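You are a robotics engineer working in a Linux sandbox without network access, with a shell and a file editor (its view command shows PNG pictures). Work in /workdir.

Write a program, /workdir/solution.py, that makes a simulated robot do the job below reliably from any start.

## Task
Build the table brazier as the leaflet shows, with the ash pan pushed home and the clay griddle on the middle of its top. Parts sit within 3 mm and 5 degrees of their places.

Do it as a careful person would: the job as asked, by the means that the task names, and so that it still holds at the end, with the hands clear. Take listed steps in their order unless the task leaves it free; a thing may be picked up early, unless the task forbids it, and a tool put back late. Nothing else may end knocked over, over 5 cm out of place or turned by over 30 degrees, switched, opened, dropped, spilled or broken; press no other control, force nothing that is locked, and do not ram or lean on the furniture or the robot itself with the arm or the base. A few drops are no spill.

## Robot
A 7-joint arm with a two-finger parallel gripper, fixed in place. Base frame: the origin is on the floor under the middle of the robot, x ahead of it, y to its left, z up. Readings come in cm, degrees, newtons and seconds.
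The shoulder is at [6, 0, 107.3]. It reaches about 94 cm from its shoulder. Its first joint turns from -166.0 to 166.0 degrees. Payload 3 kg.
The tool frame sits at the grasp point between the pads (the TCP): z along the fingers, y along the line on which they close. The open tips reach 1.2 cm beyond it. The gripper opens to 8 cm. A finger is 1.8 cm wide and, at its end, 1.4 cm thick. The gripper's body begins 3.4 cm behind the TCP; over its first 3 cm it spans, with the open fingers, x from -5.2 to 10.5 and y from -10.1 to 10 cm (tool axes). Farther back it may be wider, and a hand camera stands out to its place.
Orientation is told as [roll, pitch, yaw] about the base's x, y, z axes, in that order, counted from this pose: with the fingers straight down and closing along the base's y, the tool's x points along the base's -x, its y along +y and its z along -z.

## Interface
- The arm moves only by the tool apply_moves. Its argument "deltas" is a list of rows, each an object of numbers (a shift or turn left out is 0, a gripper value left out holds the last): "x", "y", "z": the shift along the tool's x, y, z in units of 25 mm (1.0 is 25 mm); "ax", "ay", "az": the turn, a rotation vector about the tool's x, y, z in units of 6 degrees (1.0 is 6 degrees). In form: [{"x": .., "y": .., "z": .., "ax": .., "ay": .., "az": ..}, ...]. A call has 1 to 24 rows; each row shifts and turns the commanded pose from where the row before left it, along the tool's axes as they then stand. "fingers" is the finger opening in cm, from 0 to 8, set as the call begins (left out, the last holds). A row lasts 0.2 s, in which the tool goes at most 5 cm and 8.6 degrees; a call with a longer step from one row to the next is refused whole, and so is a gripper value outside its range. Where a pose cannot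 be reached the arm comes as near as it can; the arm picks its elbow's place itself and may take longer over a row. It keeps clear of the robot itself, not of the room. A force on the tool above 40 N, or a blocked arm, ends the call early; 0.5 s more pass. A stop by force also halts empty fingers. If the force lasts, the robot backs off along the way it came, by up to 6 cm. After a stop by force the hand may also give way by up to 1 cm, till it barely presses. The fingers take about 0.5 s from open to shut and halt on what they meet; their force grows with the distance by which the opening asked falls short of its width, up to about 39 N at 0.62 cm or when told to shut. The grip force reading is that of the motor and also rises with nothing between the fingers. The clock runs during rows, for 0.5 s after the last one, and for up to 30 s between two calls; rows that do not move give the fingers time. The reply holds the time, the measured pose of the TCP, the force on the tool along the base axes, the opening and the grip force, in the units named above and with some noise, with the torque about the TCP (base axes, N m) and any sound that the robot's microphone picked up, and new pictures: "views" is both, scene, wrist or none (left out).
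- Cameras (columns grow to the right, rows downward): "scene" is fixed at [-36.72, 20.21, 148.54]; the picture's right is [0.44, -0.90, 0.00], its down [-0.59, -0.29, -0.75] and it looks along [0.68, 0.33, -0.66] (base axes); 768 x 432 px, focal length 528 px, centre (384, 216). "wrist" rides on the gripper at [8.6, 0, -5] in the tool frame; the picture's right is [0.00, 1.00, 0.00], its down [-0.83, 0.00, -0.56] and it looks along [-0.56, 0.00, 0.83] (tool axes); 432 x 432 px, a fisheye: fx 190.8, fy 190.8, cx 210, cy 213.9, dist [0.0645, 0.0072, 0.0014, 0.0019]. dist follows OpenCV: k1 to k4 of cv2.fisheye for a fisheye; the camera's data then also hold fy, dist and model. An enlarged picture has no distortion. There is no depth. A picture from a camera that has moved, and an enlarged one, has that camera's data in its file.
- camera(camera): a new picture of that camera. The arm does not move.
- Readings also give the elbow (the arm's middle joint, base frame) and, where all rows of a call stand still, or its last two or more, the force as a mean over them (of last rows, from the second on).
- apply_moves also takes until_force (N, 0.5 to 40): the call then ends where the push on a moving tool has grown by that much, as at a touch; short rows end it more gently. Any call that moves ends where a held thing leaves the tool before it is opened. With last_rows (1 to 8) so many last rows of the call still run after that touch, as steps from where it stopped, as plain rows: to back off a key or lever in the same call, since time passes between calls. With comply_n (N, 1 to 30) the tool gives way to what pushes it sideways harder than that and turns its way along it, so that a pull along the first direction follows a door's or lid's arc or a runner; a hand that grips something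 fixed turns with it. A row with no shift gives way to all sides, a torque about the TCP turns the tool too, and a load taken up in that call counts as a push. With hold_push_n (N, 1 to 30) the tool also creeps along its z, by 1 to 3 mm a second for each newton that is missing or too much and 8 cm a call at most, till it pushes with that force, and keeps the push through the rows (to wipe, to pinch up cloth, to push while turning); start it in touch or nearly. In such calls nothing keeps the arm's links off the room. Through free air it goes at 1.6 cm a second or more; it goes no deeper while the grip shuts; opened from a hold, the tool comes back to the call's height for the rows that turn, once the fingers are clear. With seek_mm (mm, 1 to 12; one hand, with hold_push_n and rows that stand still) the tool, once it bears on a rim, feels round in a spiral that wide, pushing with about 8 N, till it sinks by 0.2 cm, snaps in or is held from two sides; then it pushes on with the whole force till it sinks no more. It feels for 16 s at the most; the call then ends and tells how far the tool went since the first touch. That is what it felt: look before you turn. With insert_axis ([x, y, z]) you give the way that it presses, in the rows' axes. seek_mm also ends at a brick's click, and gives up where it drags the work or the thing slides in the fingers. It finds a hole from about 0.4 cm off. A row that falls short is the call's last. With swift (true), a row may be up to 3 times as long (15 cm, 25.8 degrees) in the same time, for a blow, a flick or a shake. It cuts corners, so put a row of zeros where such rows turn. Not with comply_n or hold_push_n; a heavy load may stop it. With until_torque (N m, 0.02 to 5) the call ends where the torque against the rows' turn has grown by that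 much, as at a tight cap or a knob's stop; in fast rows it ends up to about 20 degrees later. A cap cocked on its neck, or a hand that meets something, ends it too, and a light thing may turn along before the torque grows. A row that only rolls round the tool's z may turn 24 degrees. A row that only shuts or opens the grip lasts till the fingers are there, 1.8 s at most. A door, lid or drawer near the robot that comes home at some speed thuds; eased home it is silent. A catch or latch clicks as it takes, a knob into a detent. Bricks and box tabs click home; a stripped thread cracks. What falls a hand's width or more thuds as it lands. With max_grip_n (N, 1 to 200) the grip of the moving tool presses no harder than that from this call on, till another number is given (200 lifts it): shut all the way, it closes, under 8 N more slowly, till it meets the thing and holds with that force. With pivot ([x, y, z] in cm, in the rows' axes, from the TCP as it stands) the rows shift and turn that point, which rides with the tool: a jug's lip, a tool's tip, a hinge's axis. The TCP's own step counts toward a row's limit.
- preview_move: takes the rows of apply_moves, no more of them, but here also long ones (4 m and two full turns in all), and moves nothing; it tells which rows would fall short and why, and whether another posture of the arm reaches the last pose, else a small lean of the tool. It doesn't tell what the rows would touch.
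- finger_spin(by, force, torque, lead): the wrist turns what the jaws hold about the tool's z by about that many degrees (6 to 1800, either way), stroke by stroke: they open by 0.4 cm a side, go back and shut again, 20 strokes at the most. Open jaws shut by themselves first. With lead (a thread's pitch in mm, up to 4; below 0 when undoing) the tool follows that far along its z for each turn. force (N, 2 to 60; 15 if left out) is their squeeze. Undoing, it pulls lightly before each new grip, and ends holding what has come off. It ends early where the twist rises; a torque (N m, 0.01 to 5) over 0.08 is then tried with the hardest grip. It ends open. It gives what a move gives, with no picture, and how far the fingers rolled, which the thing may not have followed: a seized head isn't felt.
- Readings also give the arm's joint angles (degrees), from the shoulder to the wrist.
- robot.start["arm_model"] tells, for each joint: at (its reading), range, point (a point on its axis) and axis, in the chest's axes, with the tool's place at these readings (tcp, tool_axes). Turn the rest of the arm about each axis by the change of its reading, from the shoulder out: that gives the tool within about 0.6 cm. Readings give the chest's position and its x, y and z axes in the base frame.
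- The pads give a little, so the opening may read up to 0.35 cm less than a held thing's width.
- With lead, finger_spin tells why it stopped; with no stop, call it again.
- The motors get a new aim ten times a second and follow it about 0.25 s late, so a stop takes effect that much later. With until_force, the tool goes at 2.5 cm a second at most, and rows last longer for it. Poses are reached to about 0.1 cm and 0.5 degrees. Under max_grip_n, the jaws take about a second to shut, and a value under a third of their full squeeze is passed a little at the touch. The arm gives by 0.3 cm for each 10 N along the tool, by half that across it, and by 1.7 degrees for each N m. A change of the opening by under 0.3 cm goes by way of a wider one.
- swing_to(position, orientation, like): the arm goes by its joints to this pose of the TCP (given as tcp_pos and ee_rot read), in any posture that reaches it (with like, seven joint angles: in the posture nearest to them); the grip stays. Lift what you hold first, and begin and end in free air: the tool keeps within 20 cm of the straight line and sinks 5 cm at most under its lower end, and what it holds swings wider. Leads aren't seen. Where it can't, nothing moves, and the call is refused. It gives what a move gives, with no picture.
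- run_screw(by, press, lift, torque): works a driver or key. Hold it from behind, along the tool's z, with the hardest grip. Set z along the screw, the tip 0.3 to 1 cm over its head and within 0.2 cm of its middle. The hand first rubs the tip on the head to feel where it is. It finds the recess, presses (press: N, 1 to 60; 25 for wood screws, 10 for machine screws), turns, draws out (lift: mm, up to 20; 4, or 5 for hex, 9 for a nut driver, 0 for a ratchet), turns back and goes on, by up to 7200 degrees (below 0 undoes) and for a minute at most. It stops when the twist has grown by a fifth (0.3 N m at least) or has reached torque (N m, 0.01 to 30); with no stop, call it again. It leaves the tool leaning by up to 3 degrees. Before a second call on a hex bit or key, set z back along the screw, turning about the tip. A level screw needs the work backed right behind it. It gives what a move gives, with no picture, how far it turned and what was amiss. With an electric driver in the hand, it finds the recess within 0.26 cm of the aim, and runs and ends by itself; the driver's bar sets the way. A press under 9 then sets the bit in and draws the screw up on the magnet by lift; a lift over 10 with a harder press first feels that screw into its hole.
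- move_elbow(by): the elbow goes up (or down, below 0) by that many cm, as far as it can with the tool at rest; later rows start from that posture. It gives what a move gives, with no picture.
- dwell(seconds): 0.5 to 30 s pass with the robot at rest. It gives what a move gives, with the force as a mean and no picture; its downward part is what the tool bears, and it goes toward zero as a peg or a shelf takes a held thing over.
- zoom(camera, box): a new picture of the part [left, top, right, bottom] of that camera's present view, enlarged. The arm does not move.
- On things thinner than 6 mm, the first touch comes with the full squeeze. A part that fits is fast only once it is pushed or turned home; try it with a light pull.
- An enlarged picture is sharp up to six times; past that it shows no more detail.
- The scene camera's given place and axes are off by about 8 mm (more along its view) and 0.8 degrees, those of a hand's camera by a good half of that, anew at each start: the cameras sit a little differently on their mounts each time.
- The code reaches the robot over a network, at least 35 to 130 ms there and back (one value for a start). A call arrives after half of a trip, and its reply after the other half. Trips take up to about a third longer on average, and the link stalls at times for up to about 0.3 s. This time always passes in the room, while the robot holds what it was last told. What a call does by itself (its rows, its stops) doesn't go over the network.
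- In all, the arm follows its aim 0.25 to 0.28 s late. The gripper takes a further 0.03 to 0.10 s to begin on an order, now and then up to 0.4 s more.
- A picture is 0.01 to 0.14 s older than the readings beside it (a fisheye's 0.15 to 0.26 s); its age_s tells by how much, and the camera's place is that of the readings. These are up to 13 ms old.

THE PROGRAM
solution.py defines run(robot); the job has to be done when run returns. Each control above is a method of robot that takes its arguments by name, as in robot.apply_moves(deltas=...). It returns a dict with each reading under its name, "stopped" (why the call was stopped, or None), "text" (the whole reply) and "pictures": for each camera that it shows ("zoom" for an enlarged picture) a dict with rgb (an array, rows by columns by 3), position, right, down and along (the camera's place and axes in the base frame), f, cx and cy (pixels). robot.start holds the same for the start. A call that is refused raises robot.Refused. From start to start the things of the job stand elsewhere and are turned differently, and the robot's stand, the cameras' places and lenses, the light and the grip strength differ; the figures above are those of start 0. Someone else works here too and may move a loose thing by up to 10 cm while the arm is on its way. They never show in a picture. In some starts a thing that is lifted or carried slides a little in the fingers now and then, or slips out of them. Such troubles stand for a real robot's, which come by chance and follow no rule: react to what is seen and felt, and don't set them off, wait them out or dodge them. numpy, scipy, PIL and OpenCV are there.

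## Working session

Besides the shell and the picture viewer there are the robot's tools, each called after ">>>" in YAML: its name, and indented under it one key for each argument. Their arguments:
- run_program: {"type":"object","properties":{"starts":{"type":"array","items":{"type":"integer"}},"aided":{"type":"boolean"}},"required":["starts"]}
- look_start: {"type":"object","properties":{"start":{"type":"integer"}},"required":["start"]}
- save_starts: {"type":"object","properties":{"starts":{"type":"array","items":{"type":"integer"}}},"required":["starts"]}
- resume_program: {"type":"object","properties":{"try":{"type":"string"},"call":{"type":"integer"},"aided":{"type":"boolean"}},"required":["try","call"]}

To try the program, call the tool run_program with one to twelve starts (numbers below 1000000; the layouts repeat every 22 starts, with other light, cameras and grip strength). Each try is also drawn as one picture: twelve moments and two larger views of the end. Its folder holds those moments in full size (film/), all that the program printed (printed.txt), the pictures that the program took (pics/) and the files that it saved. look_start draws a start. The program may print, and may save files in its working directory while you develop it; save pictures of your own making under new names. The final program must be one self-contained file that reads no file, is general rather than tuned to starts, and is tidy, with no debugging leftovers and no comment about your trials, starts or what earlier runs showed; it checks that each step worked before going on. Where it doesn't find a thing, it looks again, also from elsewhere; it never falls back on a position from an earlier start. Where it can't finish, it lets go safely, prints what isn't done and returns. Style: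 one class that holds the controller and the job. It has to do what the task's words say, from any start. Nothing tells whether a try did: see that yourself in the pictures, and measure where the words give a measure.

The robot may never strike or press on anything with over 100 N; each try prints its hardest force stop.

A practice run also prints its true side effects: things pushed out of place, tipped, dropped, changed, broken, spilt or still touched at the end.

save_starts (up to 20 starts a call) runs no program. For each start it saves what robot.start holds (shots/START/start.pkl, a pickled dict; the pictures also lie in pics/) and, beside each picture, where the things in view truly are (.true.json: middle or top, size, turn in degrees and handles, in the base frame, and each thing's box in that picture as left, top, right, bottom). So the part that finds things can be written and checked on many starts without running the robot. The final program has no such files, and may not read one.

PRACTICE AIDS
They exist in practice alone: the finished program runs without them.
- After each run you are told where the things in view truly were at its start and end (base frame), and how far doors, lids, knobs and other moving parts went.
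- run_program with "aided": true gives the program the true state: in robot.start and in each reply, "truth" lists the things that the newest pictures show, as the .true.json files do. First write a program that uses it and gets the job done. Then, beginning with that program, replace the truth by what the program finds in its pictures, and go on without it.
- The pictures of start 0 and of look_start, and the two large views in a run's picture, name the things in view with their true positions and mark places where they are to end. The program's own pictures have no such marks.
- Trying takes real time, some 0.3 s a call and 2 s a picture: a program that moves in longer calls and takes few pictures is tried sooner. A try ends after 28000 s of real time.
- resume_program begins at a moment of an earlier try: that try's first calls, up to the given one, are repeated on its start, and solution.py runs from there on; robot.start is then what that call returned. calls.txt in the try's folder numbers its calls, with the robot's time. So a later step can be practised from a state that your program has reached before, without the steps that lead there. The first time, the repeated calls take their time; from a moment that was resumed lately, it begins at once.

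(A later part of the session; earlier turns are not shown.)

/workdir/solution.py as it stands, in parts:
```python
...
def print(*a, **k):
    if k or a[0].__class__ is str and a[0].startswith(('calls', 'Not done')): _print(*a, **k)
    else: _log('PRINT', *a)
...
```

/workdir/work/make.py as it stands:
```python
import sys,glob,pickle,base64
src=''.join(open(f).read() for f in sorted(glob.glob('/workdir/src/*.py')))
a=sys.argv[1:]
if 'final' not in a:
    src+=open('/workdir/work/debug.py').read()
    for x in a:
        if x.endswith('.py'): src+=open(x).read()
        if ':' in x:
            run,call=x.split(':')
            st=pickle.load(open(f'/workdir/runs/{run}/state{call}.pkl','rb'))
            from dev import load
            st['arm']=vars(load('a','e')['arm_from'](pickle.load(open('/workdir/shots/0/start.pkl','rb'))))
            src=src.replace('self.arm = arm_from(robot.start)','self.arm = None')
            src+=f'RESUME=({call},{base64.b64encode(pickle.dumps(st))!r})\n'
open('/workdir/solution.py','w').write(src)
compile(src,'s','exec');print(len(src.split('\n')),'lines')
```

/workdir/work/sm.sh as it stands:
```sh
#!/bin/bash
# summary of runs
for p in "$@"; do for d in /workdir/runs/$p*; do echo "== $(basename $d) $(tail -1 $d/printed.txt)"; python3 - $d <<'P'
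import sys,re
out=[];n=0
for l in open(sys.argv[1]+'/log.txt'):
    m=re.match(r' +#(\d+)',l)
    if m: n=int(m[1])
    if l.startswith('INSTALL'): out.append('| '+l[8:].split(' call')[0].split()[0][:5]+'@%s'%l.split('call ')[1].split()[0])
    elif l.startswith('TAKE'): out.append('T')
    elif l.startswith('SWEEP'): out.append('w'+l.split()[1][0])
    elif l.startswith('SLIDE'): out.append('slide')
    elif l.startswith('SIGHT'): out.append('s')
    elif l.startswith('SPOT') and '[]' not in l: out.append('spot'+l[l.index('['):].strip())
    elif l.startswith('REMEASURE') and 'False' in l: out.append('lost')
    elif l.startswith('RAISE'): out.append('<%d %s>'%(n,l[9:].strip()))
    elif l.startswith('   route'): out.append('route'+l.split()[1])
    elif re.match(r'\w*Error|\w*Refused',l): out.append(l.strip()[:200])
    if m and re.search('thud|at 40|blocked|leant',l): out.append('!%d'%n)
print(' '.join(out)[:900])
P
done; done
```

```bash
cd /workdir/work; python3 make.py final; python3 - <<'P'
import ast,re
s=open('/workdir/solution.py').read(); t=ast.parse(s)
names=set()
for n in ast.walk(t):
    if isinstance(n,(ast.FunctionDef,ast.ClassDef)): names.add(n.name)
for n in t.body:
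    if isinstance(n,ast.Assign):
        for x in ast.walk(n.targets[0]):
            if isinstance(x,ast.Name): names.add(x.id)
    if isinstance(n,(ast.Import,ast.ImportFrom)): names|={a.asname or a.name for a in n.names}
print('unused',[k for k in names if len(re.findall(r'\b'+k+r'\b',s))<2])
for f in ast.walk(t):
    if isinstance(f,ast.FunctionDef):
        st={x.id for x in ast.walk(f) if isinstance(x,ast.Name) and isinstance(x.ctx,ast.Store)}|{a.arg for a in f.args.args}
        ld={x.id for x in ast.walk(f) if isinstance(x,ast.Name) and isinstance(x.ctx,ast.Load)}
        if st-ld-{'_','self'}: print(f.name,st-ld-{'_','self'})
L=s.split('\n'); import collections
print(collections.Counter(min(len(l)//5*5,140) for l in L if len(l)>=115))
P
cat ../src/b_shape.py ../src/f_find.py
```

```text
2205 lines
unused ['run', '__init__']
Counter({115: 55, 120: 28, 125: 18, 130: 4, 135: 1})
# ---------------------------------------------------------------- shapes

ANY, BLUE, RED, CLAY, IRON, METAL, PAPER, SHINE, GREY, BROWN = range(10)


def rectangle(x0, x1, y0, y1):
    return [(x0, y0), (x1, y0), (x1, y1), (x0, y1)]


def circle(x, y, radius, sides=16):
    angles = np.arange(sides) * 2 * np.pi / sides
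    return np.c_[x + radius * np.cos(angles), y + radius * np.sin(angles)]


def prism(outline, low, high, tint, place=np.eye(4), holes=(), ends=(0, 1), blocks=None):
    """An outline (anticlockwise) drawn out along z: its edges, and boxes that fill it.

    An edge is its two ends and the normals of its two faces. `ends` tells which of the
    lower and upper rims stand free.
    """
    edges = []
    for ring in [np.array(outline, float)] + [np.array(hole, float)[::-1] for hole in holes]:
        along = unit(np.roll(ring, -1, 0) - ring)
        outward = np.c_[along[:, 1], -along[:, 0], np.zeros(len(ring))]
        for i, corner in enumerate(ring):
            following = ring[(i + 1) % len(ring)]
            for end in ends:
                height = high if end else low
                edges.append([(*corner, height), (*following, height), outward[i], Z if end else -Z])
            if np.cross(outward[i - 1], outward[i])[2] > 0 and high - low > 0.5:
                edges.append([(*corner, low), (*corner, high), outward[i - 1], outward[i]])
    edges = np.array(edges, float) @ place[:3, :3].T
    edges[:, :2] += place[:3, 3]
    if blocks is None:
        (x0, y0), (x1, y1) = np.min(outline, 0), np.max(outline, 0)
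        blocks = [(x0, x1, y0, y1)]
    corners = [carry(place, [(x0, y0, low), (x1, y1, high)]) for x0, x1, y0, y1 in blocks]
    return Record(edges=edges, tint=tint, boxes=[(c.min(0), c.max(0)) for c in corners])


def block(x0, x1, y0, y1, z0, z1, tint, **options):
    return prism(rectangle(x0, x1, y0, y1), z0, z1, tint, **options)


def shape(*solids, spacing=0.3):
    """A part: points along its edges, to fit to pictures, and boxes, to hide things and to avoid."""
    rows, tints, owners = [], [], []
    for number, solid in enumerate(solids):
        for start, end, first, second in solid.edges:
            count = max(1, int(round(np.linalg.norm(end - start) / spacing)))
            for fraction in (np.arange(count) + 0.5) / count:
                rows.append([start + fraction * (end - start), unit(end - start), first, second])
            tints += [solid.tint] * count
            owners += [number] * count
    rows = np.array(rows)
    return Record(points=rows[:, 0], tangents=rows[:, 1], first=rows[:, 2], second=rows[:, 3],
                  tints=np.array(tints), owners=np.array(owners),
                  boxes=np.array([box for solid in solids for box in solid.boxes]),
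                  box_owners=np.array([n for n, solid in enumerate(solids) for _ in solid.boxes]))


def joined(part, other, place):
    """The shape of a part with another one set square on it."""
    moved = Record(points=carry(place, other.points), boxes=np.sort(carry(place, other.boxes), 1), tints=other.tints,
                   owners=other.owners + part.owners.max() + 1, box_owners=other.box_owners + part.owners.max() + 1,
                   **{name: getattr(other, name) @ place[:3, :3].T for name in ("tangents", "first", "second")})
    return Record(**{name: np.concatenate([values, getattr(moved, name)]) for name, values in vars(part).items()})




# ---------------------------------------------------------------- finding the parts

ROUGH, FINE = (1.5, 1.1, 0.8, 0.6, 0.4, 0.3, 0.2), (0.5, 0.4, 0.3, 0.2, 0.15, 0.1, 0.07, 0.05)
FLAT, IN_SLOT, PROPPED = (3, 3, 0.01, 0, 0, 20), (3, 2, 0.01, 0.4, 0, 10), (3, 3, 1, 10, 8, 20)
BUILT_IN, ANYHOW = (0.3, 0.3, 0.3, 1.5, 1.5, 3), (2, 2, 2, 15, 15, 15)
SLOT = np.array([[(-7.5, -0.8, -0.1), (7.5, 0.8, 1.4)]])
NEXT_SLOTS = [shift(x) for x in (0, -1.5, 1.5)]      # the grate looks much the same one slot on
IN_RACK = shift(z=RACK_FLOOR)
HANDLE_ON_TOP, ON_HANDLE = shift(0, 4.35, 2.43) @ turn(X, 105), shift(0, -7, 0.14) @ turn(X, -75.3)
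SURE = {"base": 0.6, "ash pan": 0.33, "pot frame": 0.5, "griddle": 0.5, "grate": 0.5}
RESTS = {"base": [(np.eye(4), 360)], "ash pan": [(shift(y=-4.65), 360)], "grate": [(np.eye(4), 180)],
         "pot frame": [(np.eye(4), 90)], "griddle": [(np.eye(4), 180)], "draught wall": [(IN_RACK, 180)],
         "handle wall": [(HANDLE_ON_TOP, 360)]}


def thing(kind, pose, fallen=False, placed=False):
    return Record(kind=kind, part=(FALLEN if fallen else SHAPES)[kind], pose=pose, fallen=fallen, placed=placed,
                  lost_at=None)


def become(item, other):
    item.part, item.pose, item.placed, item.fallen = other.part, other.pose, other.placed, other.fallen


def middle(item):
    return carry(item.pose, (item.part.boxes.min((0, 1)) + item.part.boxes.max((0, 1))) / 2)


def points_of(item):
    return carry(item.pose, item.part.points)


def lies(item):
    return item.kind.endswith("wall") and slant(item.pose[:3, 2]) > 30


def lies_flat(item):
    return abs(item.pose[2, 1]) > 0.9


def screens_of(things, *left_out):
    return [(other.pose, other.part.boxes) for other in things if all(other is not item for item in left_out)]


def settled(views, item, reaches, screens):
    """The item as it fits the views best, resting as it does now, with its share of matched outline."""
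    result = thing(item.kind, item.pose, item.fallen, item.placed)
    part, freedom, pivot = result.part, FLAT, shift(*middle(item))
    if item.placed or item.fallen:
        freedom = ANYHOW if item.fallen else BUILT_IN
    elif lies(item):
        freedom, pivot = PROPPED, item.pose @ shift(z=WALL_HEIGHT / 2) @ turn(X, -90)
    elif item.kind.endswith("wall"):
        part, freedom, pivot = cornered(part), IN_SLOT, item.pose
        screens = screens + [(item.pose, SLOT)]
    result.pose, _ = fit(views, part, item.pose, freedom, reaches, screens, pivot)
    share, result.count = support(views, result.part, result.pose, screens)
    tint = tinted(views, result.part, result.pose, screens)
    if item.kind == "pierced wall" and (item.fallen or item.placed):      # it mirrors what is round it
        share, tint = 0.7 * share + 0.3 * support(views, VENTS, result.pose, screens)[0], tint + 0.25
    result.score = share * result.count / (result.count + 15) * ramp(tint, 0, 0.7)
    return result


def convincing(item):
    """The score above which a fit is believed."""
    if item.placed:
        return 0.33
    return 0.58 if item.fallen and item.kind == "pierced wall" else SURE.get(item.kind, 0.42)


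def rocked(views, item, screens):
    """The fit of a fallen item, tipped this way and that about its edges till it gets no better."""
    size = np.ptp(item.part.boxes, axis=(0, 1))
    sides = np.eye(3)[np.argsort(size)[1:]]
    while item.fallen and item.score < 0.75:
        centre = carry(inverse(item.pose), middle(item))
        edges = [(shift(*centre + end * size * across), along) for along, across in (sides, sides[::-1]) for end in (0.5, -0.5)]
        guesses = [item.pose @ edge @ turn(along, angle) @ inverse(edge) for edge, along in edges for angle in (10, -10, 22, -22)]
        best = max((settled(views, thing(item.kind, guess, True), ROUGH[2:] + FINE[4:6], screens) for guess in guesses),
                   key=lambda fitted: fitted.score)
        if best.score < item.score + 0.02:
            break
        item = best
    return item


def in_fingers(views, item, pads, screens):
    """The pose of a held item, which may have turned about the pads or slid between them."""
    edge_on = item.grip.width < 0.5
    part = cornered(item.part) if edge_on else item.part
    down = unit(pads[:3, :3] @ (pads[2, :3] * (-1, 0, -1)))
    near, far = ([view for view in views if view.name == name] for name in ("wrist", "scene"))
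    clues = [(near, part, True), (far, item.part, not edge_on)] + [(far, VENTS, False)] * (item.kind == "pierced wall")

    def attempt(guess, reaches, seen=views):
        pose, _ = fit(seen, part, guess, item.grip.play, reaches, screens, pads)
        away, turned = np.linalg.norm(carry(pose @ inverse(item.pose), pads[:3, 3]) - pads[:3, 3]), gap(pose, item.pose)[1]
        shares, counts = np.transpose([support(group, marks, pose, screens, evenly) for group, marks, evenly in clues])
        change = away / 8 + turned / 50
        doubt = min(change, 0.08) + change / 6 + edge_on * np.clip(turned - 1, 0, 2) / 25
        return np.average(shares, weights=np.minimum(counts, 60) + 1) - doubt / (1 + edge_on * (counts[1] > 60)), pose

    tried = [attempt(item.pose, reaches) for reaches in (FINE, FINE[3:], FINE[5:])]
    if max(score for score, _ in tried) < 0.78:
        moves = list(product((0,), (0,), (0, 3, -3, 6, -6, 10, -10, 15, -15, 22, -22, 30, -30)))
        moves += product((0.7, 1.4, 2.1, 2.8), (0,), (0, 7, -7, 16, -16))
        facing = far if edge_on and support(far, item.part, item.pose, screens)[1] > 60 else []
        if facing:
            moves += product((0, 1.2), (1, -1), (0, 8, -8, 18, -18))
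        guesses = [shift(*slid * down + side * np.cross(down, pads[:3, 1])) @ pads @ turn(Y, angle) @ inverse(pads) @ item.pose
                   for slid, side, angle in moves]
        rough = [attempt(guess, (0.8, 0.6, 0.4, 0.3, 0.15, 0.08), facing or views) for guess in guesses]
        rough.sort(key=lambda fitted: -fitted[0])
        tried += [attempt(pose, reaches) for _, pose in rough[:3] for reaches in (FINE, FINE[4:])]
    return max(tried, key=lambda fitted: fitted[0])[1]


def true_up(view, base, screens):
    """Corrects the place of a view's camera by the base, whose pose is known. Tells whether that went well."""
    start, best = view.camera, (0, view.camera)
    for pitch, yaw in sorted(product(np.arange(-2, 2.1, 0.5), repeat=2), key=np.linalg.norm):
        view.camera = start @ turn(X, pitch) @ turn(Y, yaw)
        view.camera = view.camera @ fit([view], base.part, base.pose, np.zeros(6), ROUGH[1:] + FINE[4:], screens,
                                        lens_freedom=(0.5, 0.5, 1, 1, 1, 0.7))[1]
        share, count = support([view], base.part, base.pose, screens)
        if count > 60 and share > best[0]:
            best = share, view.camera
        if best[0] > 0.78:
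            break
    share, view.camera = best
    return share > 0.5


def twins(item):
    """Poses in which a part looks nearly as it does in this one."""
    if item.kind == "griddle":
        moves = [turn(Z, angle) for angle in range(0, 180, 12)]
    elif item.kind == "base":
        moves = QUARTERS
    elif item.kind == "grate":
        moves = [quarter @ slot for quarter in QUARTERS[:2] for slot in NEXT_SLOTS]
    elif item.kind.endswith("wall") and item.fallen:
        moves = [shift(z=WALL_HEIGHT / 2) @ turn(axis, 180) @ shift(z=-WALL_HEIGHT / 2) for axis in (0 * X, X, Y, Z)]
    elif item.kind == "handle wall" and lies(item):
        about = shift(*middle(item))
        return [about @ quarter @ inverse(about) @ item.pose for quarter in QUARTERS]
    elif item.kind == "handle wall":
        moves = QUARTERS[::2]
    elif item.kind == "ash pan":
        moves = [np.eye(4), shift(y=12) @ turn(Z, 180)]
    else:
        moves = QUARTERS[:1]
    return [item.pose @ move for move in moves]


def nearest(views, point, count):
    """The views that show a point best."""
    def remoteness(view):
        local = carry(inverse(view.camera), point)
        return np.linalg.norm(local) + 100 * (not in_picture(view, local, project(view, local), 25) or local[1] > 0.3 * local[2])
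    return sorted(views, key=remoteness)[:count]


def overlaps(item, others):
    """Does the item take up room that another thing has?"""
    blocks = blocks_at(item.pose, item.part.boxes)
    return any(np.linalg.norm(middle(other) - middle(item)) < 1.5
               or clearance(blocks, blocks_at(other.pose, other.part.boxes)) < -0.7
               for other in others if "rack" not in (item.kind, other.kind))


def best_of(views, kind, guesses, others, fallen=False):
    """The best of the fits that begin at these guesses, or None."""
    screens = screens_of(others)

    def ranked(poses, reaches):
        items = [thing(kind, pose, fallen) for pose in poses]
        items = [settled(nearest(views, middle(item), 4), item, reaches, screens) for item in items]
        return sorted((item for item in items if fallen and item.score > 0.72 or not overlaps(item, others)),
                      key=lambda item: -item.score)

    first = ranked(guesses, ROUGH)[:4 if fallen else 2]
    if first and first[0].score < 0.7:
        first += [rocked(nearest(views, middle(item), 4), item, screens) for item in first if fallen]
    second = ranked([pose for item in first for pose in twins(item)], ROUGH[1:] + FINE[4:6])
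    return second[0] if second else None


def table_edge(views, base, screens):
    """The table, found by its front edge, which runs along before the base."""
    part = SHAPES["table"]
    poses = [fit(views, part, base.pose @ turn(Z, yaw) @ shift(y=y), (0, 2, 0, 0, 0, 5), ROUGH + FINE[4:], screens)[0]
             for y in np.arange(-29, -10, 2.5) for yaw in (0, -7, 7)]
    return thing("table", max(poses, key=lambda pose: np.prod(support(views, part, pose, screens))))


def search(views, kind, centre, radius, others):
    """The likeliest part of this kind round a point on the table, or None."""
    wide = [view for view in views if view.dist is not None]
    screens = screens_of([other for other in others if other.kind != "rack"])
    guesses = [pose for rest, period in RESTS.get(kind, ())
               for pose in likely_poses(wide, SHAPES[kind], rest, np.arange(0, period, 10), centre, radius, screens)]
    racked = [other for other in others if other.kind.endswith("wall") and not lies(other) and not other.placed]
    for wall in racked[:1]:
        level = shift(*wall.pose[:3, 3]) @ turn(Z, heading(wall.pose[:3, 0]))
        for half in QUARTERS[::2]:
            if kind == "rack":
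                guesses += [level @ half @ shift(0, -slot, -RACK_FLOOR) for slot in RACK_SLOTS]
            elif kind.endswith("wall"):
                guesses += [level @ shift(y=y) @ half for y in np.arange(-12, 12.1, 1.2) if abs(y) > 2]
    if kind.endswith("wall"):
        guesses += [rack.pose @ shift(0, slot, RACK_FLOOR) @ half for rack in others if rack.kind == "rack"
                    for slot in RACK_SLOTS for half in QUARTERS[::2]]
    if kind == "base":
        guesses += [pose @ turn(Z, angle) for pose in guesses[:3] for angle in range(10, 90, 10)]
    return best_of(views, kind, guesses, others)


def leaning_poses(others):
    """Poses in which a wall stands in the rack or leans on one that does."""
    poses = [rack.pose @ shift(0, slot, RACK_FLOOR) for rack in others if rack.kind == "rack" for slot in RACK_SLOTS]
    for wall in (other for other in others if other.kind.endswith("wall") and not lies(other)):
        for half, foot, away in product(QUARTERS[::2], (0, RACK_TOP - RACK_FLOOR), np.arange(1.5, 8.6, 1)):
            angle = max(np.arctan2(away, WALL_HEIGHT - foot), np.arcsin(away / WALL_HEIGHT))
            poses.append(wall.pose @ half @ shift(0, away + 2 * SHEET, foot) @ turn(X, np.degrees(angle)))
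    return poses


def vented_poses(view, count=3):
    """Poses of the pierced wall that go with the likeliest double rows of spots in a view."""
    grey = view.rgb.mean(-1)
    ring = np.array([np.roll(grey, step, (0, 1)) for step in np.round(circle(0, 0, 3.7, 12)).astype(int)])
    contrast = np.abs(cv2.GaussianBlur(grey, (0, 0), 0.7) - np.median(ring, 0)) - 1.5 * ring.std(0)
    spots = np.argwhere((contrast == cv2.dilate(contrast, np.ones((5, 5)))) & (contrast > 4))[:, ::-1]
    spots = spots[np.linalg.norm(spots - (view.cx, view.cy), axis=1) < 1.05 * view.f]
    if len(spots) < 8:
        return []
    lens = np.array([(view.f, 0, view.cx), (0, view.f, view.cy), (0, 0, 1)])
    rays = cv2.fisheye.undistortPoints(spots[None].astype(float), lens, np.array(view.dist))[0]
    tree = KDTree(rays)
    near = tree.query(rays, 7)[1]
    origin, along, up = np.array([(rays[n[0]], rays[a] - rays[n[0]], rays[b] - rays[n[0]])
                                  for n in near for a in n[1:] for b in n[1:] if a != b]).transpose(1, 0, 2)[:, :, None]
    columns, rows = np.tile(np.arange(-3, 4), 2)[:, None], np.repeat((0, 1), 7)[:, None]
    misses, partners = tree.query(origin + columns * along + rows * up)
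    hits = ramp(misses / np.minimum(*np.linalg.norm([along, up], axis=3)), 0.5, 0.1)
    hits *= np.abs(np.sum(unit(along) * unit(up), 2)) < 0.85
    poses = []
    for n in np.argsort(-hits.sum(1))[:count]:
        if hits[n].sum() > 7:
            _, turns, shifts, _ = cv2.solvePnPGeneric(HOLES[hits[n] > 0], rays[partners[n, hits[n] > 0]], np.eye(3), None,
                                                      flags=cv2.SOLVEPNP_IPPE)
            poses += [view.camera @ nudge(np.r_[offset[:, 0], angles[:, 0]]) for angles, offset in zip(turns, shifts)]
    return [pose @ flip for pose in poses if np.isfinite(pose).all() for flip in (np.eye(4), shift(z=12.5) @ turn(X, 180))]


def search_fallen(views, kind, centre, radius, others):
    """The likeliest part of this kind round a point, however it lies there, or None."""
    part = FALLEN[kind]
    tint = GREY if part.tints[0] == METAL else part.tints[0]
    kin = {BLUE: (BLUE,), RED: (RED, CLAY), CLAY: (RED, CLAY)}.get(tint, (ANY, IRON, METAL, PAPER))
    alike = [(other.pose, other.part.boxes[np.isin(other.part.box_owners, other.part.owners[np.isin(other.part.tints, kin)])])
             for other in others if other.kind != "rack"]
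    wide = [view for view in views if view.dist is not None]
    guesses = tumbled_poses(wide, part, UPRIGHT if kind.endswith("wall") else np.eye(4), tint, centre, radius,
                            screens_of(others), alike)
    if kind.endswith("wall"):
        guesses += [pose for pose in leaning_poses(others) if np.linalg.norm(pose[:2, 3] - centre[:2]) < radius + 6]
    if kind == "pierced wall":
        guesses += [pose for view in wide for pose in vented_poses(view) if -3 < pose[2, 3] - centre[2] < 25]
    return best_of(views, kind, guesses, others, fallen=True)
```

```bash
cd /workdir/work; python3 make.py; awk 'length>120 {printf "%s:%d:%s\n", substr(FILENAME,8,1), FNR, $0}' ../src/*.py | wc -l
```

```text
2324 lines
46
```

>>> run_program:
  starts: [558,559,560,561,562,563,564,565,566,567,568,569]

```text
start 558: the program ran to its end; ended at 350 s after 147 calls; force stops 0; side effects: none; picture: runs/083_start558/film.png
truly, at the start (base frame, cm): pierced wall middle [46.6, 36.6, 79.3], turned 2.0 degrees; handle wall middle [42.8, 56.7, 75.9], turned 88.0 degrees; handle wall middle [48.7, 52.0, 76.0], turned -111.0 degrees; draught wall middle [46.8, 33.3, 79.3], turned 2.0 degrees; ash pan middle [64.5, 46.7, 75.7], turned 12.0 degrees; fire grate middle [63.3, 64.9, 75.5], turned 92.0 degrees; pot frame middle [6.2, 55.9, 75.0], turned 178.0 degrees; clay griddle middle [8.0, 37.1, 75.5], turned 175.0 degrees; brazier base middle [28.5, 44.1, 79.9], turned 0.0 degrees; wall rack middle [46.5, 39.4, 75.1], turned 2.0 degrees
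truly, at the end (base frame, cm): pierced wall middle [28.5, 51.9, 80.3], turned 0.0 degrees; handle wall middle [45.2, 55.7, 76.0], turned 92.0 degrees; handle wall middle [51.5, 51.3, 76.1], turned -107.0 degrees; draught wall middle [47.0, 33.1, 79.3], turned 1.0 degrees; ash pan middle [64.5, 46.7, 75.7], turned 12.0 degrees; fire grate middle [63.3, 64.9, 75.5], turned 92.0 degrees; pot frame middle [6.2, 55.9, 75.0], turned 178.0 degrees; clay griddle middle [8.0, 37.1, 75.5], turned 175.0 degrees; wall rack middle [46.8, 39.1, 75.1], turned 2.0 degrees; brazier base middle [28.5, 44.0, 79.9], turned 0.0 degrees; brazier leaflet middle [31.5, 75.4, 87.3], turned 0.0 degrees
Not done: handle wall, handle wall, draught wall, ash pan, grate, pot frame, griddle
calls 147 t 349.8 real 518 cpu 105

start 559: the program ran to its end; ended at 613 s after 320 calls; force stops 0; side effects: none; picture: runs/083_start559/film.png
truly, at the start (base frame, cm): pierced wall middle [41.3, 39.5, 79.3], turned 1.0 degrees; handle wall middle [40.8, 59.4, 75.5], turned 157.0 degrees; handle wall middle [41.3, 47.4, 79.3], turned 1.0 degrees; draught wall middle [41.4, 36.2, 79.3], turned 1.0 degrees; ash pan middle [58.5, 45.9, 75.7], turned 10.0 degrees; fire grate middle [59.1, 63.6, 75.5], turned 9.0 degrees; pot frame middle [1.0, 62.5, 75.0], turned 0.0 degrees; clay griddle middle [4.8, 43.1, 75.5], turned 87.0 degrees; hinge fork middle [-20.7, 42.5, 76.8], turned 0.0 degrees; ring bracket middle [-21.1, 52.6, 75.7], turned 4.0 degrees; brazier base middle [23.5, 49.1, 79.9], turned 0.0 degrees; column sleeve middle [-30.0, 43.5, 77.7], turned 0.0 degrees
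truly, at the end (base frame, cm): handle wall middle [16.8, 50.5, 80.3], turned 90.0 degrees; handle wall middle [30.2, 50.5, 80.3], turned -90.0 degrees; draught wall middle [23.6, 44.0, 80.3], turned 0.0 degrees; ash pan middle [23.4, 48.5, 77.5], turned 0.0 degrees; fire grate middle [23.6, 50.5, 81.1], turned 0.0 degrees; pot frame middle [23.6, 50.5, 85.9], turned 0.0 degrees; clay griddle middle [23.5, 50.5, 88.5], turned -180.0 degrees; brazier base middle [23.5, 49.2, 79.9], turned 0.0 degrees; wall rack middle [41.2, 43.3, 75.1], turned 0.0 degrees; brazier leaflet middle [26.5, 80.4, 87.3], turned 0.0 degrees
calls 320 t 613.1 real 700 cpu 107

start 560: the program ran to its end; ended at 696 s after 364 calls; force stops 0; side effects: none; picture: runs/083_start560/film.png
truly, at the start (base frame, cm): pierced wall middle [54.8, 1.5, 79.3], turned -34.0 degrees; handle wall middle [75.9, 11.4, 75.5], turned 148.0 degrees; handle wall middle [59.2, 8.0, 79.3], turned -34.0 degrees; draught wall middle [52.9, -1.2, 79.3], turned -34.0 degrees; ash pan middle [70.1, -6.2, 75.7], turned -45.0 degrees; fire grate middle [92.7, 16.1, 75.5], turned -52.0 degrees; pot frame middle [41.4, 47.0, 75.0], turned -45.0 degrees; clay griddle middle [25.8, 35.6, 75.5], turned -122.0 degrees; brazier base middle [47.8, 21.7, 79.9], turned -45.0 degrees; wall rack middle [56.4, 3.8, 75.1], turned -34.0 degrees; brazier leaflet middle [72.3, 41.5, 87.3], turned -45.0 degrees
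truly, at the end (base frame, cm): handle wall middle [53.6, 17.9, 80.3], turned -135.0 degrees; draught wall middle [44.2, 18.0, 80.3], turned -45.0 degrees; ash pan middle [47.4, 21.2, 77.5], turned -45.0 degrees; pot frame middle [48.8, 22.7, 85.9], turned -45.0 degrees; clay griddle middle [48.9, 22.7, 88.5], turned -46.0 degrees; brazier base middle [47.9, 21.7, 79.9], turned -45.0 degrees; wall rack middle [56.3, 3.8, 75.1], turned -34.0 degrees; brazier leaflet middle [72.3, 41.5, 87.3], turned -45.0 degrees
calls 364 t 695.9 real 774 cpu 119

start 561: the program ran to its end; ended at 577 s after 282 calls; force stops 0; side effects: none; picture: runs/083_start561/film.png
truly, at the start (base frame, cm): pierced wall middle [52.1, 34.1, 79.3], turned -3.0 degrees; handle wall middle [52.3, 37.4, 79.3], turned -3.0 degrees; handle wall middle [53.1, 56.4, 75.5], turned 153.0 degrees; draught wall middle [51.9, 30.8, 79.3], turned -3.0 degrees; ash pan middle [68.2, 36.7, 75.7], turned 169.0 degrees; fire grate middle [70.0, 58.6, 75.5], turned 15.0 degrees; pot frame middle [13.2, 56.8, 75.0], turned -5.0 degrees; clay griddle middle [9.9, 35.7, 75.5], turned -25.0 degrees; wall rack middle [52.3, 36.9, 75.1], turned -3.0 degrees
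truly, at the end (base frame, cm): handle wall middle [40.3, 45.5, 80.3], turned -90.0 degrees; draught wall middle [33.6, 39.0, 80.3], turned 0.0 degrees; ash pan middle [33.5, 43.4, 77.5], turned 0.0 degrees; fire grate middle [33.5, 45.4, 81.1], turned 0.0 degrees; pot frame middle [33.6, 45.5, 85.9], turned 0.0 degrees; clay griddle middle [33.6, 45.5, 88.5], turned 1.0 degrees; brazier base middle [33.5, 44.1, 79.9], turned 0.0 degrees; wall rack middle [52.3, 36.9, 75.1], turned -3.0 degrees; brazier leaflet middle [36.5, 75.4, 87.3], turned 0.0 degrees
calls 282 t 576.9 real 691 cpu 106

start 562: the program ran to its end; ended at 570 s after 288 calls; force stops 0; side effects: none; picture: runs/083_start562/film.png
truly, at the start (base frame, cm): pierced wall middle [42.0, 34.8, 79.3], turned 4.0 degrees; handle wall middle [41.7, 54.6, 75.5], turned -169.0 degrees; handle wall middle [41.5, 42.6, 79.3], turned 4.0 degrees; draught wall middle [42.2, 31.5, 79.3], turned 4.0 degrees; ash pan middle [58.9, 38.5, 75.7], turned -25.0 degrees; fire grate middle [58.0, 60.3, 75.5], turned 84.0 degrees; pot frame middle [0.0, 56.8, 75.0], turned -5.0 degrees; clay griddle middle [2.5, 34.5, 75.5], turned 110.0 degrees; brazier base middle [23.5, 44.1, 79.9], turned 0.0 degrees; hinge fork middle [-20.7, 37.5, 76.8], turned 0.0 degrees; ring bracket middle [-21.1, 47.6, 75.7], turned 4.0 degrees; column sleeve middle [-30.0, 38.5, 77.7], turned 0.0 degrees
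truly, at the end (base frame, cm): handle wall middle [16.7, 45.6, 80.3], turned 90.0 degrees; handle wall middle [30.2, 45.6, 80.3], turned -90.0 degrees; draught wall middle [23.6, 39.0, 80.3], turned 0.0 degrees; ash pan middle [23.3, 43.5, 77.5], turned 0.0 degrees; fire grate middle [23.6, 45.5, 81.1], turned 0.0 degrees; pot frame middle [23.5, 45.5, 85.9], turned 0.0 degrees; clay griddle middle [23.4, 45.6, 88.5], turned -179.0 degrees; brazier base middle [23.5, 44.2, 79.9], turned 0.0 degrees; wall rack middle [41.8, 37.5, 75.1], turned 4.0 degrees; brazier leaflet middle [25.4, 76.0, 87.3], turned -1.0 degrees
calls 288 t 569.7 real 667 cpu 107

start 563: the program ran to its end; ended at 494 s after 281 calls; force stops 0; side effects: none; picture: runs/083_start563/film.png
truly, at the start (base frame, cm): pierced wall middle [48.6, 39.4, 79.3], turned -3.0 degrees; handle wall middle [48.8, 42.6, 79.3], turned -3.0 degrees; handle wall middle [49.0, 47.2, 79.3], turned -3.0 degrees; draught wall middle [48.5, 36.1, 79.3], turned -3.0 degrees; ash pan middle [64.9, 47.0, 75.7], turned -8.0 degrees; fire grate middle [48.1, 60.4, 75.5], turned 82.0 degrees; pot frame middle [6.0, 62.5, 75.0], turned 0.0 degrees; clay griddle middle [8.0, 44.0, 75.5], turned 20.0 degrees; wall rack middle [48.8, 42.2, 75.1], turned -3.0 degrees; brazier base middle [28.5, 49.1, 79.9], turned 0.0 degrees
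truly, at the end (base frame, cm): handle wall middle [35.3, 50.4, 80.3], turned -90.0 degrees; draught wall middle [28.4, 44.0, 80.3], turned 0.0 degrees; ash pan middle [28.6, 48.4, 77.5], turned 0.0 degrees; pot frame middle [28.5, 50.5, 85.9], turned 0.0 degrees; clay griddle middle [28.5, 50.4, 88.5], turned 0.0 degrees; brazier base middle [28.5, 49.1, 79.9], turned 0.0 degrees; wall rack middle [48.8, 42.0, 75.1], turned -2.0 degrees; brazier leaflet middle [31.5, 80.4, 87.3], turned 0.0 degrees
calls 281 t 493.5 real 640 cpu 85

start 564: the program ran to its end; ended at 618 s after 300 calls; force stops 0; side effects: none; picture: runs/083_start564/film.png
truly, at the start (base frame, cm): pierced wall middle [56.9, 37.0, 79.3], turned -6.0 degrees; handle wall middle [57.2, 40.3, 79.3], turned -6.0 degrees; handle wall middle [40.7, 58.7, 75.5], turned -179.0 degrees; draught wall middle [56.6, 33.7, 79.3], turned -6.0 degrees; ash pan middle [72.3, 37.3, 75.7], turned 177.0 degrees; fire grate middle [60.1, 57.7, 75.5], turned 2.0 degrees; pot frame middle [11.0, 57.5, 75.0], turned 0.0 degrees; clay griddle middle [13.0, 39.0, 75.5], turned 20.0 degrees; brazier base middle [33.5, 44.1, 79.9], turned 0.0 degrees; wall rack middle [57.2, 39.8, 75.1], turned -6.0 degrees; brazier leaflet middle [36.5, 75.4, 87.3], turned 0.0 degrees
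truly, at the end (base frame, cm): pierced wall middle [33.6, 52.1, 80.3], turned 0.0 degrees; handle wall middle [26.7, 45.6, 80.3], turned 90.0 degrees; draught wall middle [33.5, 39.0, 80.3], turned 0.0 degrees; ash pan middle [33.6, 43.4, 77.5], turned 0.0 degrees; fire grate middle [33.5, 45.6, 81.1], turned 0.0 degrees; pot frame middle [33.5, 45.6, 85.9], turned 0.0 degrees; clay griddle middle [33.5, 45.5, 88.5], turned 1.0 degrees; brazier base middle [33.5, 44.2, 79.9], turned 0.0 degrees; wall rack middle [57.2, 39.8, 75.1], turned -6.0 degrees; brazier leaflet middle [36.5, 75.4, 87.3], turned 0.0 degrees
calls 300 t 617.7 real 704 cpu 107

start 565: the program ran to its end; ended at 728 s after 339 calls; force stops 0; side effects: none; picture: runs/083_start565/film.png
truly, at the start (base frame, cm): pierced wall middle [58.3, 7.0, 79.3], turned -52.0 degrees; handle wall middle [60.9, 9.0, 79.3], turned -52.0 degrees; handle wall middle [76.1, 12.4, 75.5], turned -45.0 degrees; draught wall middle [55.7, 5.0, 79.3], turned -52.0 degrees; ash pan middle [72.2, -6.4, 75.7], turned -41.0 degrees; fire grate middle [91.9, 16.8, 75.5], turned -114.0 degrees; pot frame middle [44.9, 50.6, 75.0], turned -45.0 degrees; clay griddle middle [33.3, 35.6, 75.5], turned -25.0 degrees; wall rack middle [60.5, 8.8, 75.1], turned -52.0 degrees; brazier base middle [51.4, 25.2, 79.9], turned -45.0 degrees
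truly, at the end (base frame, cm): handle wall middle [47.6, 31.0, 80.3], turned 44.0 degrees; draught wall middle [47.7, 21.5, 80.3], turned -45.0 degrees; ash pan middle [50.8, 24.7, 77.5], turned -45.0 degrees; fire grate middle [52.3, 26.2, 81.1], turned -45.0 degrees; pot frame middle [52.3, 26.2, 85.9], turned -45.0 degrees; clay griddle middle [52.5, 26.2, 88.5], turned -47.0 degrees; brazier base middle [51.4, 25.2, 79.9], turned -45.0 degrees; wall rack middle [60.5, 8.8, 75.1], turned -52.0 degrees; brazier leaflet middle [75.6, 45.2, 87.3], turned -45.0 degrees
calls 339 t 727.4 real 805 cpu 140

start 566: the program ran to its end; ended at 584 s after 295 calls; force stops 0; side effects: none; picture: runs/083_start566/film.png
truly, at the start (base frame, cm): pierced wall middle [58.9, 5.3, 79.3], turned -35.0 degrees; handle wall middle [60.8, 7.9, 79.3], turned -35.0 degrees; handle wall middle [70.1, 20.1, 75.5], turned -99.0 degrees; draught wall middle [57.0, 2.5, 79.3], turned -35.0 degrees; ash pan middle [72.1, -3.8, 75.7], turned -39.0 degrees; fire grate middle [87.5, 13.4, 75.5], turned -68.0 degrees; pot frame middle [42.8, 52.2, 75.0], turned -44.0 degrees; clay griddle middle [29.5, 34.3, 75.5], turned 22.0 degrees; wall rack middle [60.5, 7.6, 75.1], turned -35.0 degrees
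truly, at the end (base frame, cm): handle wall middle [57.0, 21.4, 80.3], turned -135.0 degrees; handle wall middle [47.5, 31.0, 80.3], turned 45.0 degrees; draught wall middle [47.7, 21.5, 80.3], turned -45.0 degrees; ash pan middle [50.9, 24.7, 77.5], turned -45.0 degrees; fire grate middle [52.3, 26.2, 81.1], turned -45.0 degrees; pot frame middle [52.3, 26.3, 85.9], turned -45.0 degrees; clay griddle middle [52.2, 26.1, 88.5], turned -46.0 degrees; brazier base middle [51.3, 25.2, 79.9], turned -45.0 degrees; wall rack middle [60.5, 7.5, 75.1], turned -35.0 degrees; brazier leaflet middle [76.0, 45.4, 87.3], turned -46.0 degrees
calls 295 t 583.8 real 737 cpu 112

start 567: the program ran to its end; ended at 669 s after 314 calls; force stops 0; side effects: none; picture: runs/083_start567/film.png
truly, at the start (base frame, cm): pierced wall middle [47.7, 42.0, 79.3], turned -8.0 degrees; handle wall middle [48.2, 45.2, 79.3], turned -8.0 degrees; handle wall middle [42.0, 58.6, 75.5], turned -98.0 degrees; draught wall middle [47.3, 38.7, 79.3], turned -8.0 degrees; ash pan middle [65.6, 45.0, 75.7], turned 7.0 degrees; fire grate middle [61.9, 68.2, 75.5], turned 96.0 degrees; pot frame middle [1.7, 63.0, 75.0], turned -4.0 degrees; clay griddle middle [5.6, 43.0, 75.5], turned -88.0 degrees; brazier base middle [28.5, 49.1, 79.9], turned 0.0 degrees; wall rack middle [48.1, 44.7, 75.1], turned -8.0 degrees; brazier leaflet middle [31.5, 80.4, 87.3], turned 0.0 degrees; hinge fork middle [-15.7, 42.5, 76.8], turned 0.0 degrees; ring bracket middle [-16.1, 52.6, 75.7], turned 4.0 degrees
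truly, at the end (base frame, cm): handle wall middle [35.3, 50.3, 80.3], turned -90.0 degrees; draught wall middle [28.6, 43.9, 80.3], turned 0.0 degrees; ash pan middle [28.5, 48.4, 77.5], turned 0.0 degrees; fire grate middle [28.7, 50.4, 81.1], turned 180.0 degrees; pot frame middle [28.6, 50.5, 85.9], turned 0.0 degrees; clay griddle middle [28.6, 50.5, 88.5], turned 1.0 degrees; brazier base middle [28.5, 49.1, 79.9], turned 0.0 degrees; wall rack middle [48.1, 44.7, 75.1], turned -8.0 degrees; brazier leaflet middle [31.5, 80.4, 87.3], turned 0.0 degrees
calls 314 t 668.8 real 800 cpu 147

start 568: the program ran to its end; ended at 655 s after 326 calls; force stops 0; side effects: none; picture: runs/083_start568/film.png
truly, at the start (base frame, cm): pierced wall middle [52.9, 48.4, 79.3], turned 0.0 degrees; handle wall middle [52.9, 51.7, 79.3], turned 0.0 degrees; handle wall middle [34.8, 70.0, 75.5], turned -167.0 degrees; draught wall middle [52.8, 45.1, 79.3], turned 0.0 degrees; ash pan middle [70.0, 47.8, 75.7], turned -27.0 degrees; fire grate middle [57.9, 67.5, 75.5], turned -88.0 degrees; pot frame middle [11.0, 67.5, 75.0], turned 0.0 degrees; clay griddle middle [13.0, 49.0, 75.5], turned 20.0 degrees; hinge fork middle [-10.7, 47.5, 76.8], turned 0.0 degrees; column sleeve middle [-20.0, 48.5, 77.7], turned 0.0 degrees; ring bracket middle [-11.1, 57.6, 75.7], turned 4.0 degrees; hinge pin middle [-30.0, 45.7, 74.9], turned 0.0 degrees
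truly, at the end (base frame, cm): handle wall middle [40.2, 55.4, 80.3], turned -90.0 degrees; handle wall middle [26.8, 55.5, 80.3], turned 90.0 degrees; draught wall middle [33.6, 49.0, 80.3], turned 0.0 degrees; ash pan middle [33.5, 53.4, 77.5], turned 0.0 degrees; pot frame middle [33.4, 55.5, 85.9], turned 0.0 degrees; clay griddle middle [33.5, 55.5, 88.5], turned 1.0 degrees; brazier base middle [33.5, 54.1, 79.9], turned 0.0 degrees; wall rack middle [52.8, 51.2, 75.1], turned 0.0 degrees; brazier leaflet middle [36.5, 85.4, 87.3], turned 0.0 degrees
calls 326 t 654.8 real 757 cpu 120

start 569: the program ran to its end; ended at 546 s after 272 calls; force stops 0; side effects: none; picture: runs/083_start569/film.png
truly, at the start (base frame, cm): pierced wall middle [56.7, 2.4, 79.3], turned -51.0 degrees; handle wall middle [59.2, 4.4, 79.3], turned -51.0 degrees; handle wall middle [67.5, 18.4, 75.5], turned -60.0 degrees; draught wall middle [54.1, 0.3, 79.3], turned -51.0 degrees; ash pan middle [69.0, -8.8, 75.7], turned -43.0 degrees; fire grate middle [82.7, 7.9, 75.5], turned 93.0 degrees; pot frame middle [41.4, 47.0, 75.0], turned -45.0 degrees; clay griddle middle [24.9, 33.0, 75.5], turned -80.0 degrees; brazier base middle [47.8, 21.7, 79.9], turned -45.0 degrees; brazier leaflet middle [72.0, 41.6, 87.3], turned -45.0 degrees
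truly, at the end (base frame, cm): handle wall middle [43.9, 27.5, 80.3], turned 45.0 degrees; ash pan middle [47.3, 21.1, 77.5], turned -45.0 degrees; fire grate middle [48.6, 22.6, 81.1], turned 135.0 degrees; pot frame middle [48.7, 22.6, 85.9], turned -45.0 degrees; clay griddle middle [48.7, 22.6, 88.5], turned -46.0 degrees; brazier base middle [47.8, 21.6, 79.9], turned -45.0 degrees; wall rack middle [58.6, 4.0, 75.1], turned -51.0 degrees; brazier leaflet middle [72.0, 41.6, 87.3], turned -45.0 degrees
calls 272 t 546.0 real 655 cpu 91
```

```bash
cd /workdir/work; ./sm.sh 083; grep -ho "the [a-z ]* leant[^,]*, up to [0-9]* N" ../runs/083*/log.txt | sort | uniq -c
```

```text
== 083_start558 calls 147 t 349.8 real 518 cpu 105
| pierc@20 T s wT | handl@61 T <71 take the handle wall slipped out of the fingers> slide lost T <99 take the handle wall slipped out of the fingers> lost lost T <116 take the handle wall slipped out of the fingers> lost lost T <131 take the handle wall slipped out of the fingers> lost lost T <146 take the handle wall slipped out of the fingers>
== 083_start559 calls 320 t 613.1 real 700 cpu 107
| pierc@20 T s | handl@47 T s wT | handl@82 T s s wT | draug@119 T s wT | ash@155 T s s | grate@192 slide T s s <229 advance the grate does not come to rest where it should> <233 glide the grate slipped out of the fingers> <234 travel the arm was stopped on its way (stopped in row 1: the held thing left the tool; the commanded pose is now the measured one)> T s s | pot@269 T s s | gridd@295 T s s
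== 083_start560 calls 364 t 695.9 real 774 cpu 119
| pierc@20 T s | handl@46 T s wT | handl@84 T s s wT | draug@137 T s wT | ash@167 T s s | grate@206 slide slide T route-0.2 s s | pot@259 T <271 take the fingers did not get the pot frame> T s s s s | gridd@337 T s s
== 083_start561 calls 282 t 576.9 real 691 cpu 106
| pierc@21 T s | handl@48 T s | handl@74 T s s | draug@110 T s | ash@139 slide T s s | grate@187 slide T s s | pot@230 T s s | gridd@259 T s s
== 083_start562 calls 288 t 569.7 real 667 cpu 107
| pierc@20 T s | handl@46 T s wT | handl@78 slide T s s | draug@122 T s | ash@153 T s T s s | grate@207 T s s | pot@233 T s s | gridd@259 T s s
== 083_start563 calls 281 t 493.5 real 640 cpu 85
| pierc@20 T s wT | handl@48 T s | handl@74 T s wF | draug@109 T s wT | ash@144 T s s | grate@179 T s s s | pot@219 T s s s | gridd@257 T s s
== 083_start564 calls 300 t 617.7 real 704 cpu 107
| pierc@20 T s | handl@48 T s wT | handl@78 slide slide T s s | draug@138 T s wT | ash@170 T s T s s | grate@223 T s s | pot@250 T s s | gridd@277 T s s
== 083_start565 calls 339 t 727.4 real 805 cpu 140
| pierc@20 lost lost lost T lost <34 take the pierced wall is no longer where it was> lost lost T lost <47 take the pierced wall is no longer where it was> lost lost T s wT lost lost | handl@94 T s wT | handl@125 T s route-0.2 s wT | draug@155 T s | ash@181 T s s | grate@216 slide T s s | pot@259 T s s | gridd@287 T s s T s s
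== 083_start566 calls 295 t 583.8 real 737 cpu 112
| pierc@20 T s wT | handl@51 T s wT | handl@79 T s route-0.2 s | draug@110 T s wT | ash@141 T s s | grate@176 slide T s s | pot@219 T s <232 travel the pot frame slipped out of the fingers> T s s | gridd@266 T s s
== 083_start567 calls 314 t 668.8 real 800 cpu 147
spot['pierced wall'] | pierc@28 lost lost T s wT lost | handl@67 T s | handl@94 slide T s s wT | draug@144 T s | ash@170 T s s | grate@207 slide slide T s s | pot@264 T s s | gridd@291 T s s
== 083_start568 calls 326 t 654.8 real 757 cpu 120
| pierc@20 T lost <27 take the pierced wall is no longer where it was> T s wT | handl@58 T s wT | handl@92 slide slide T s s wT | draug@153 T s | ash@178 T lost <183 take the ash pan is no longer where it was> T s s | grate@221 slide slide T s s | pot@277 T s s | gridd@301 T s s
== 083_start569 calls 272 t 546.0 real 655 cpu 91
| pierc@20 T s wT | handl@54 T s | handl@81 T s s | draug@112 T s wT | ash@142 T lost <149 take the ash pan is no longer where it was> T s s | grate@187 T s s | pot@215 T s s | gridd@244 T s s
```

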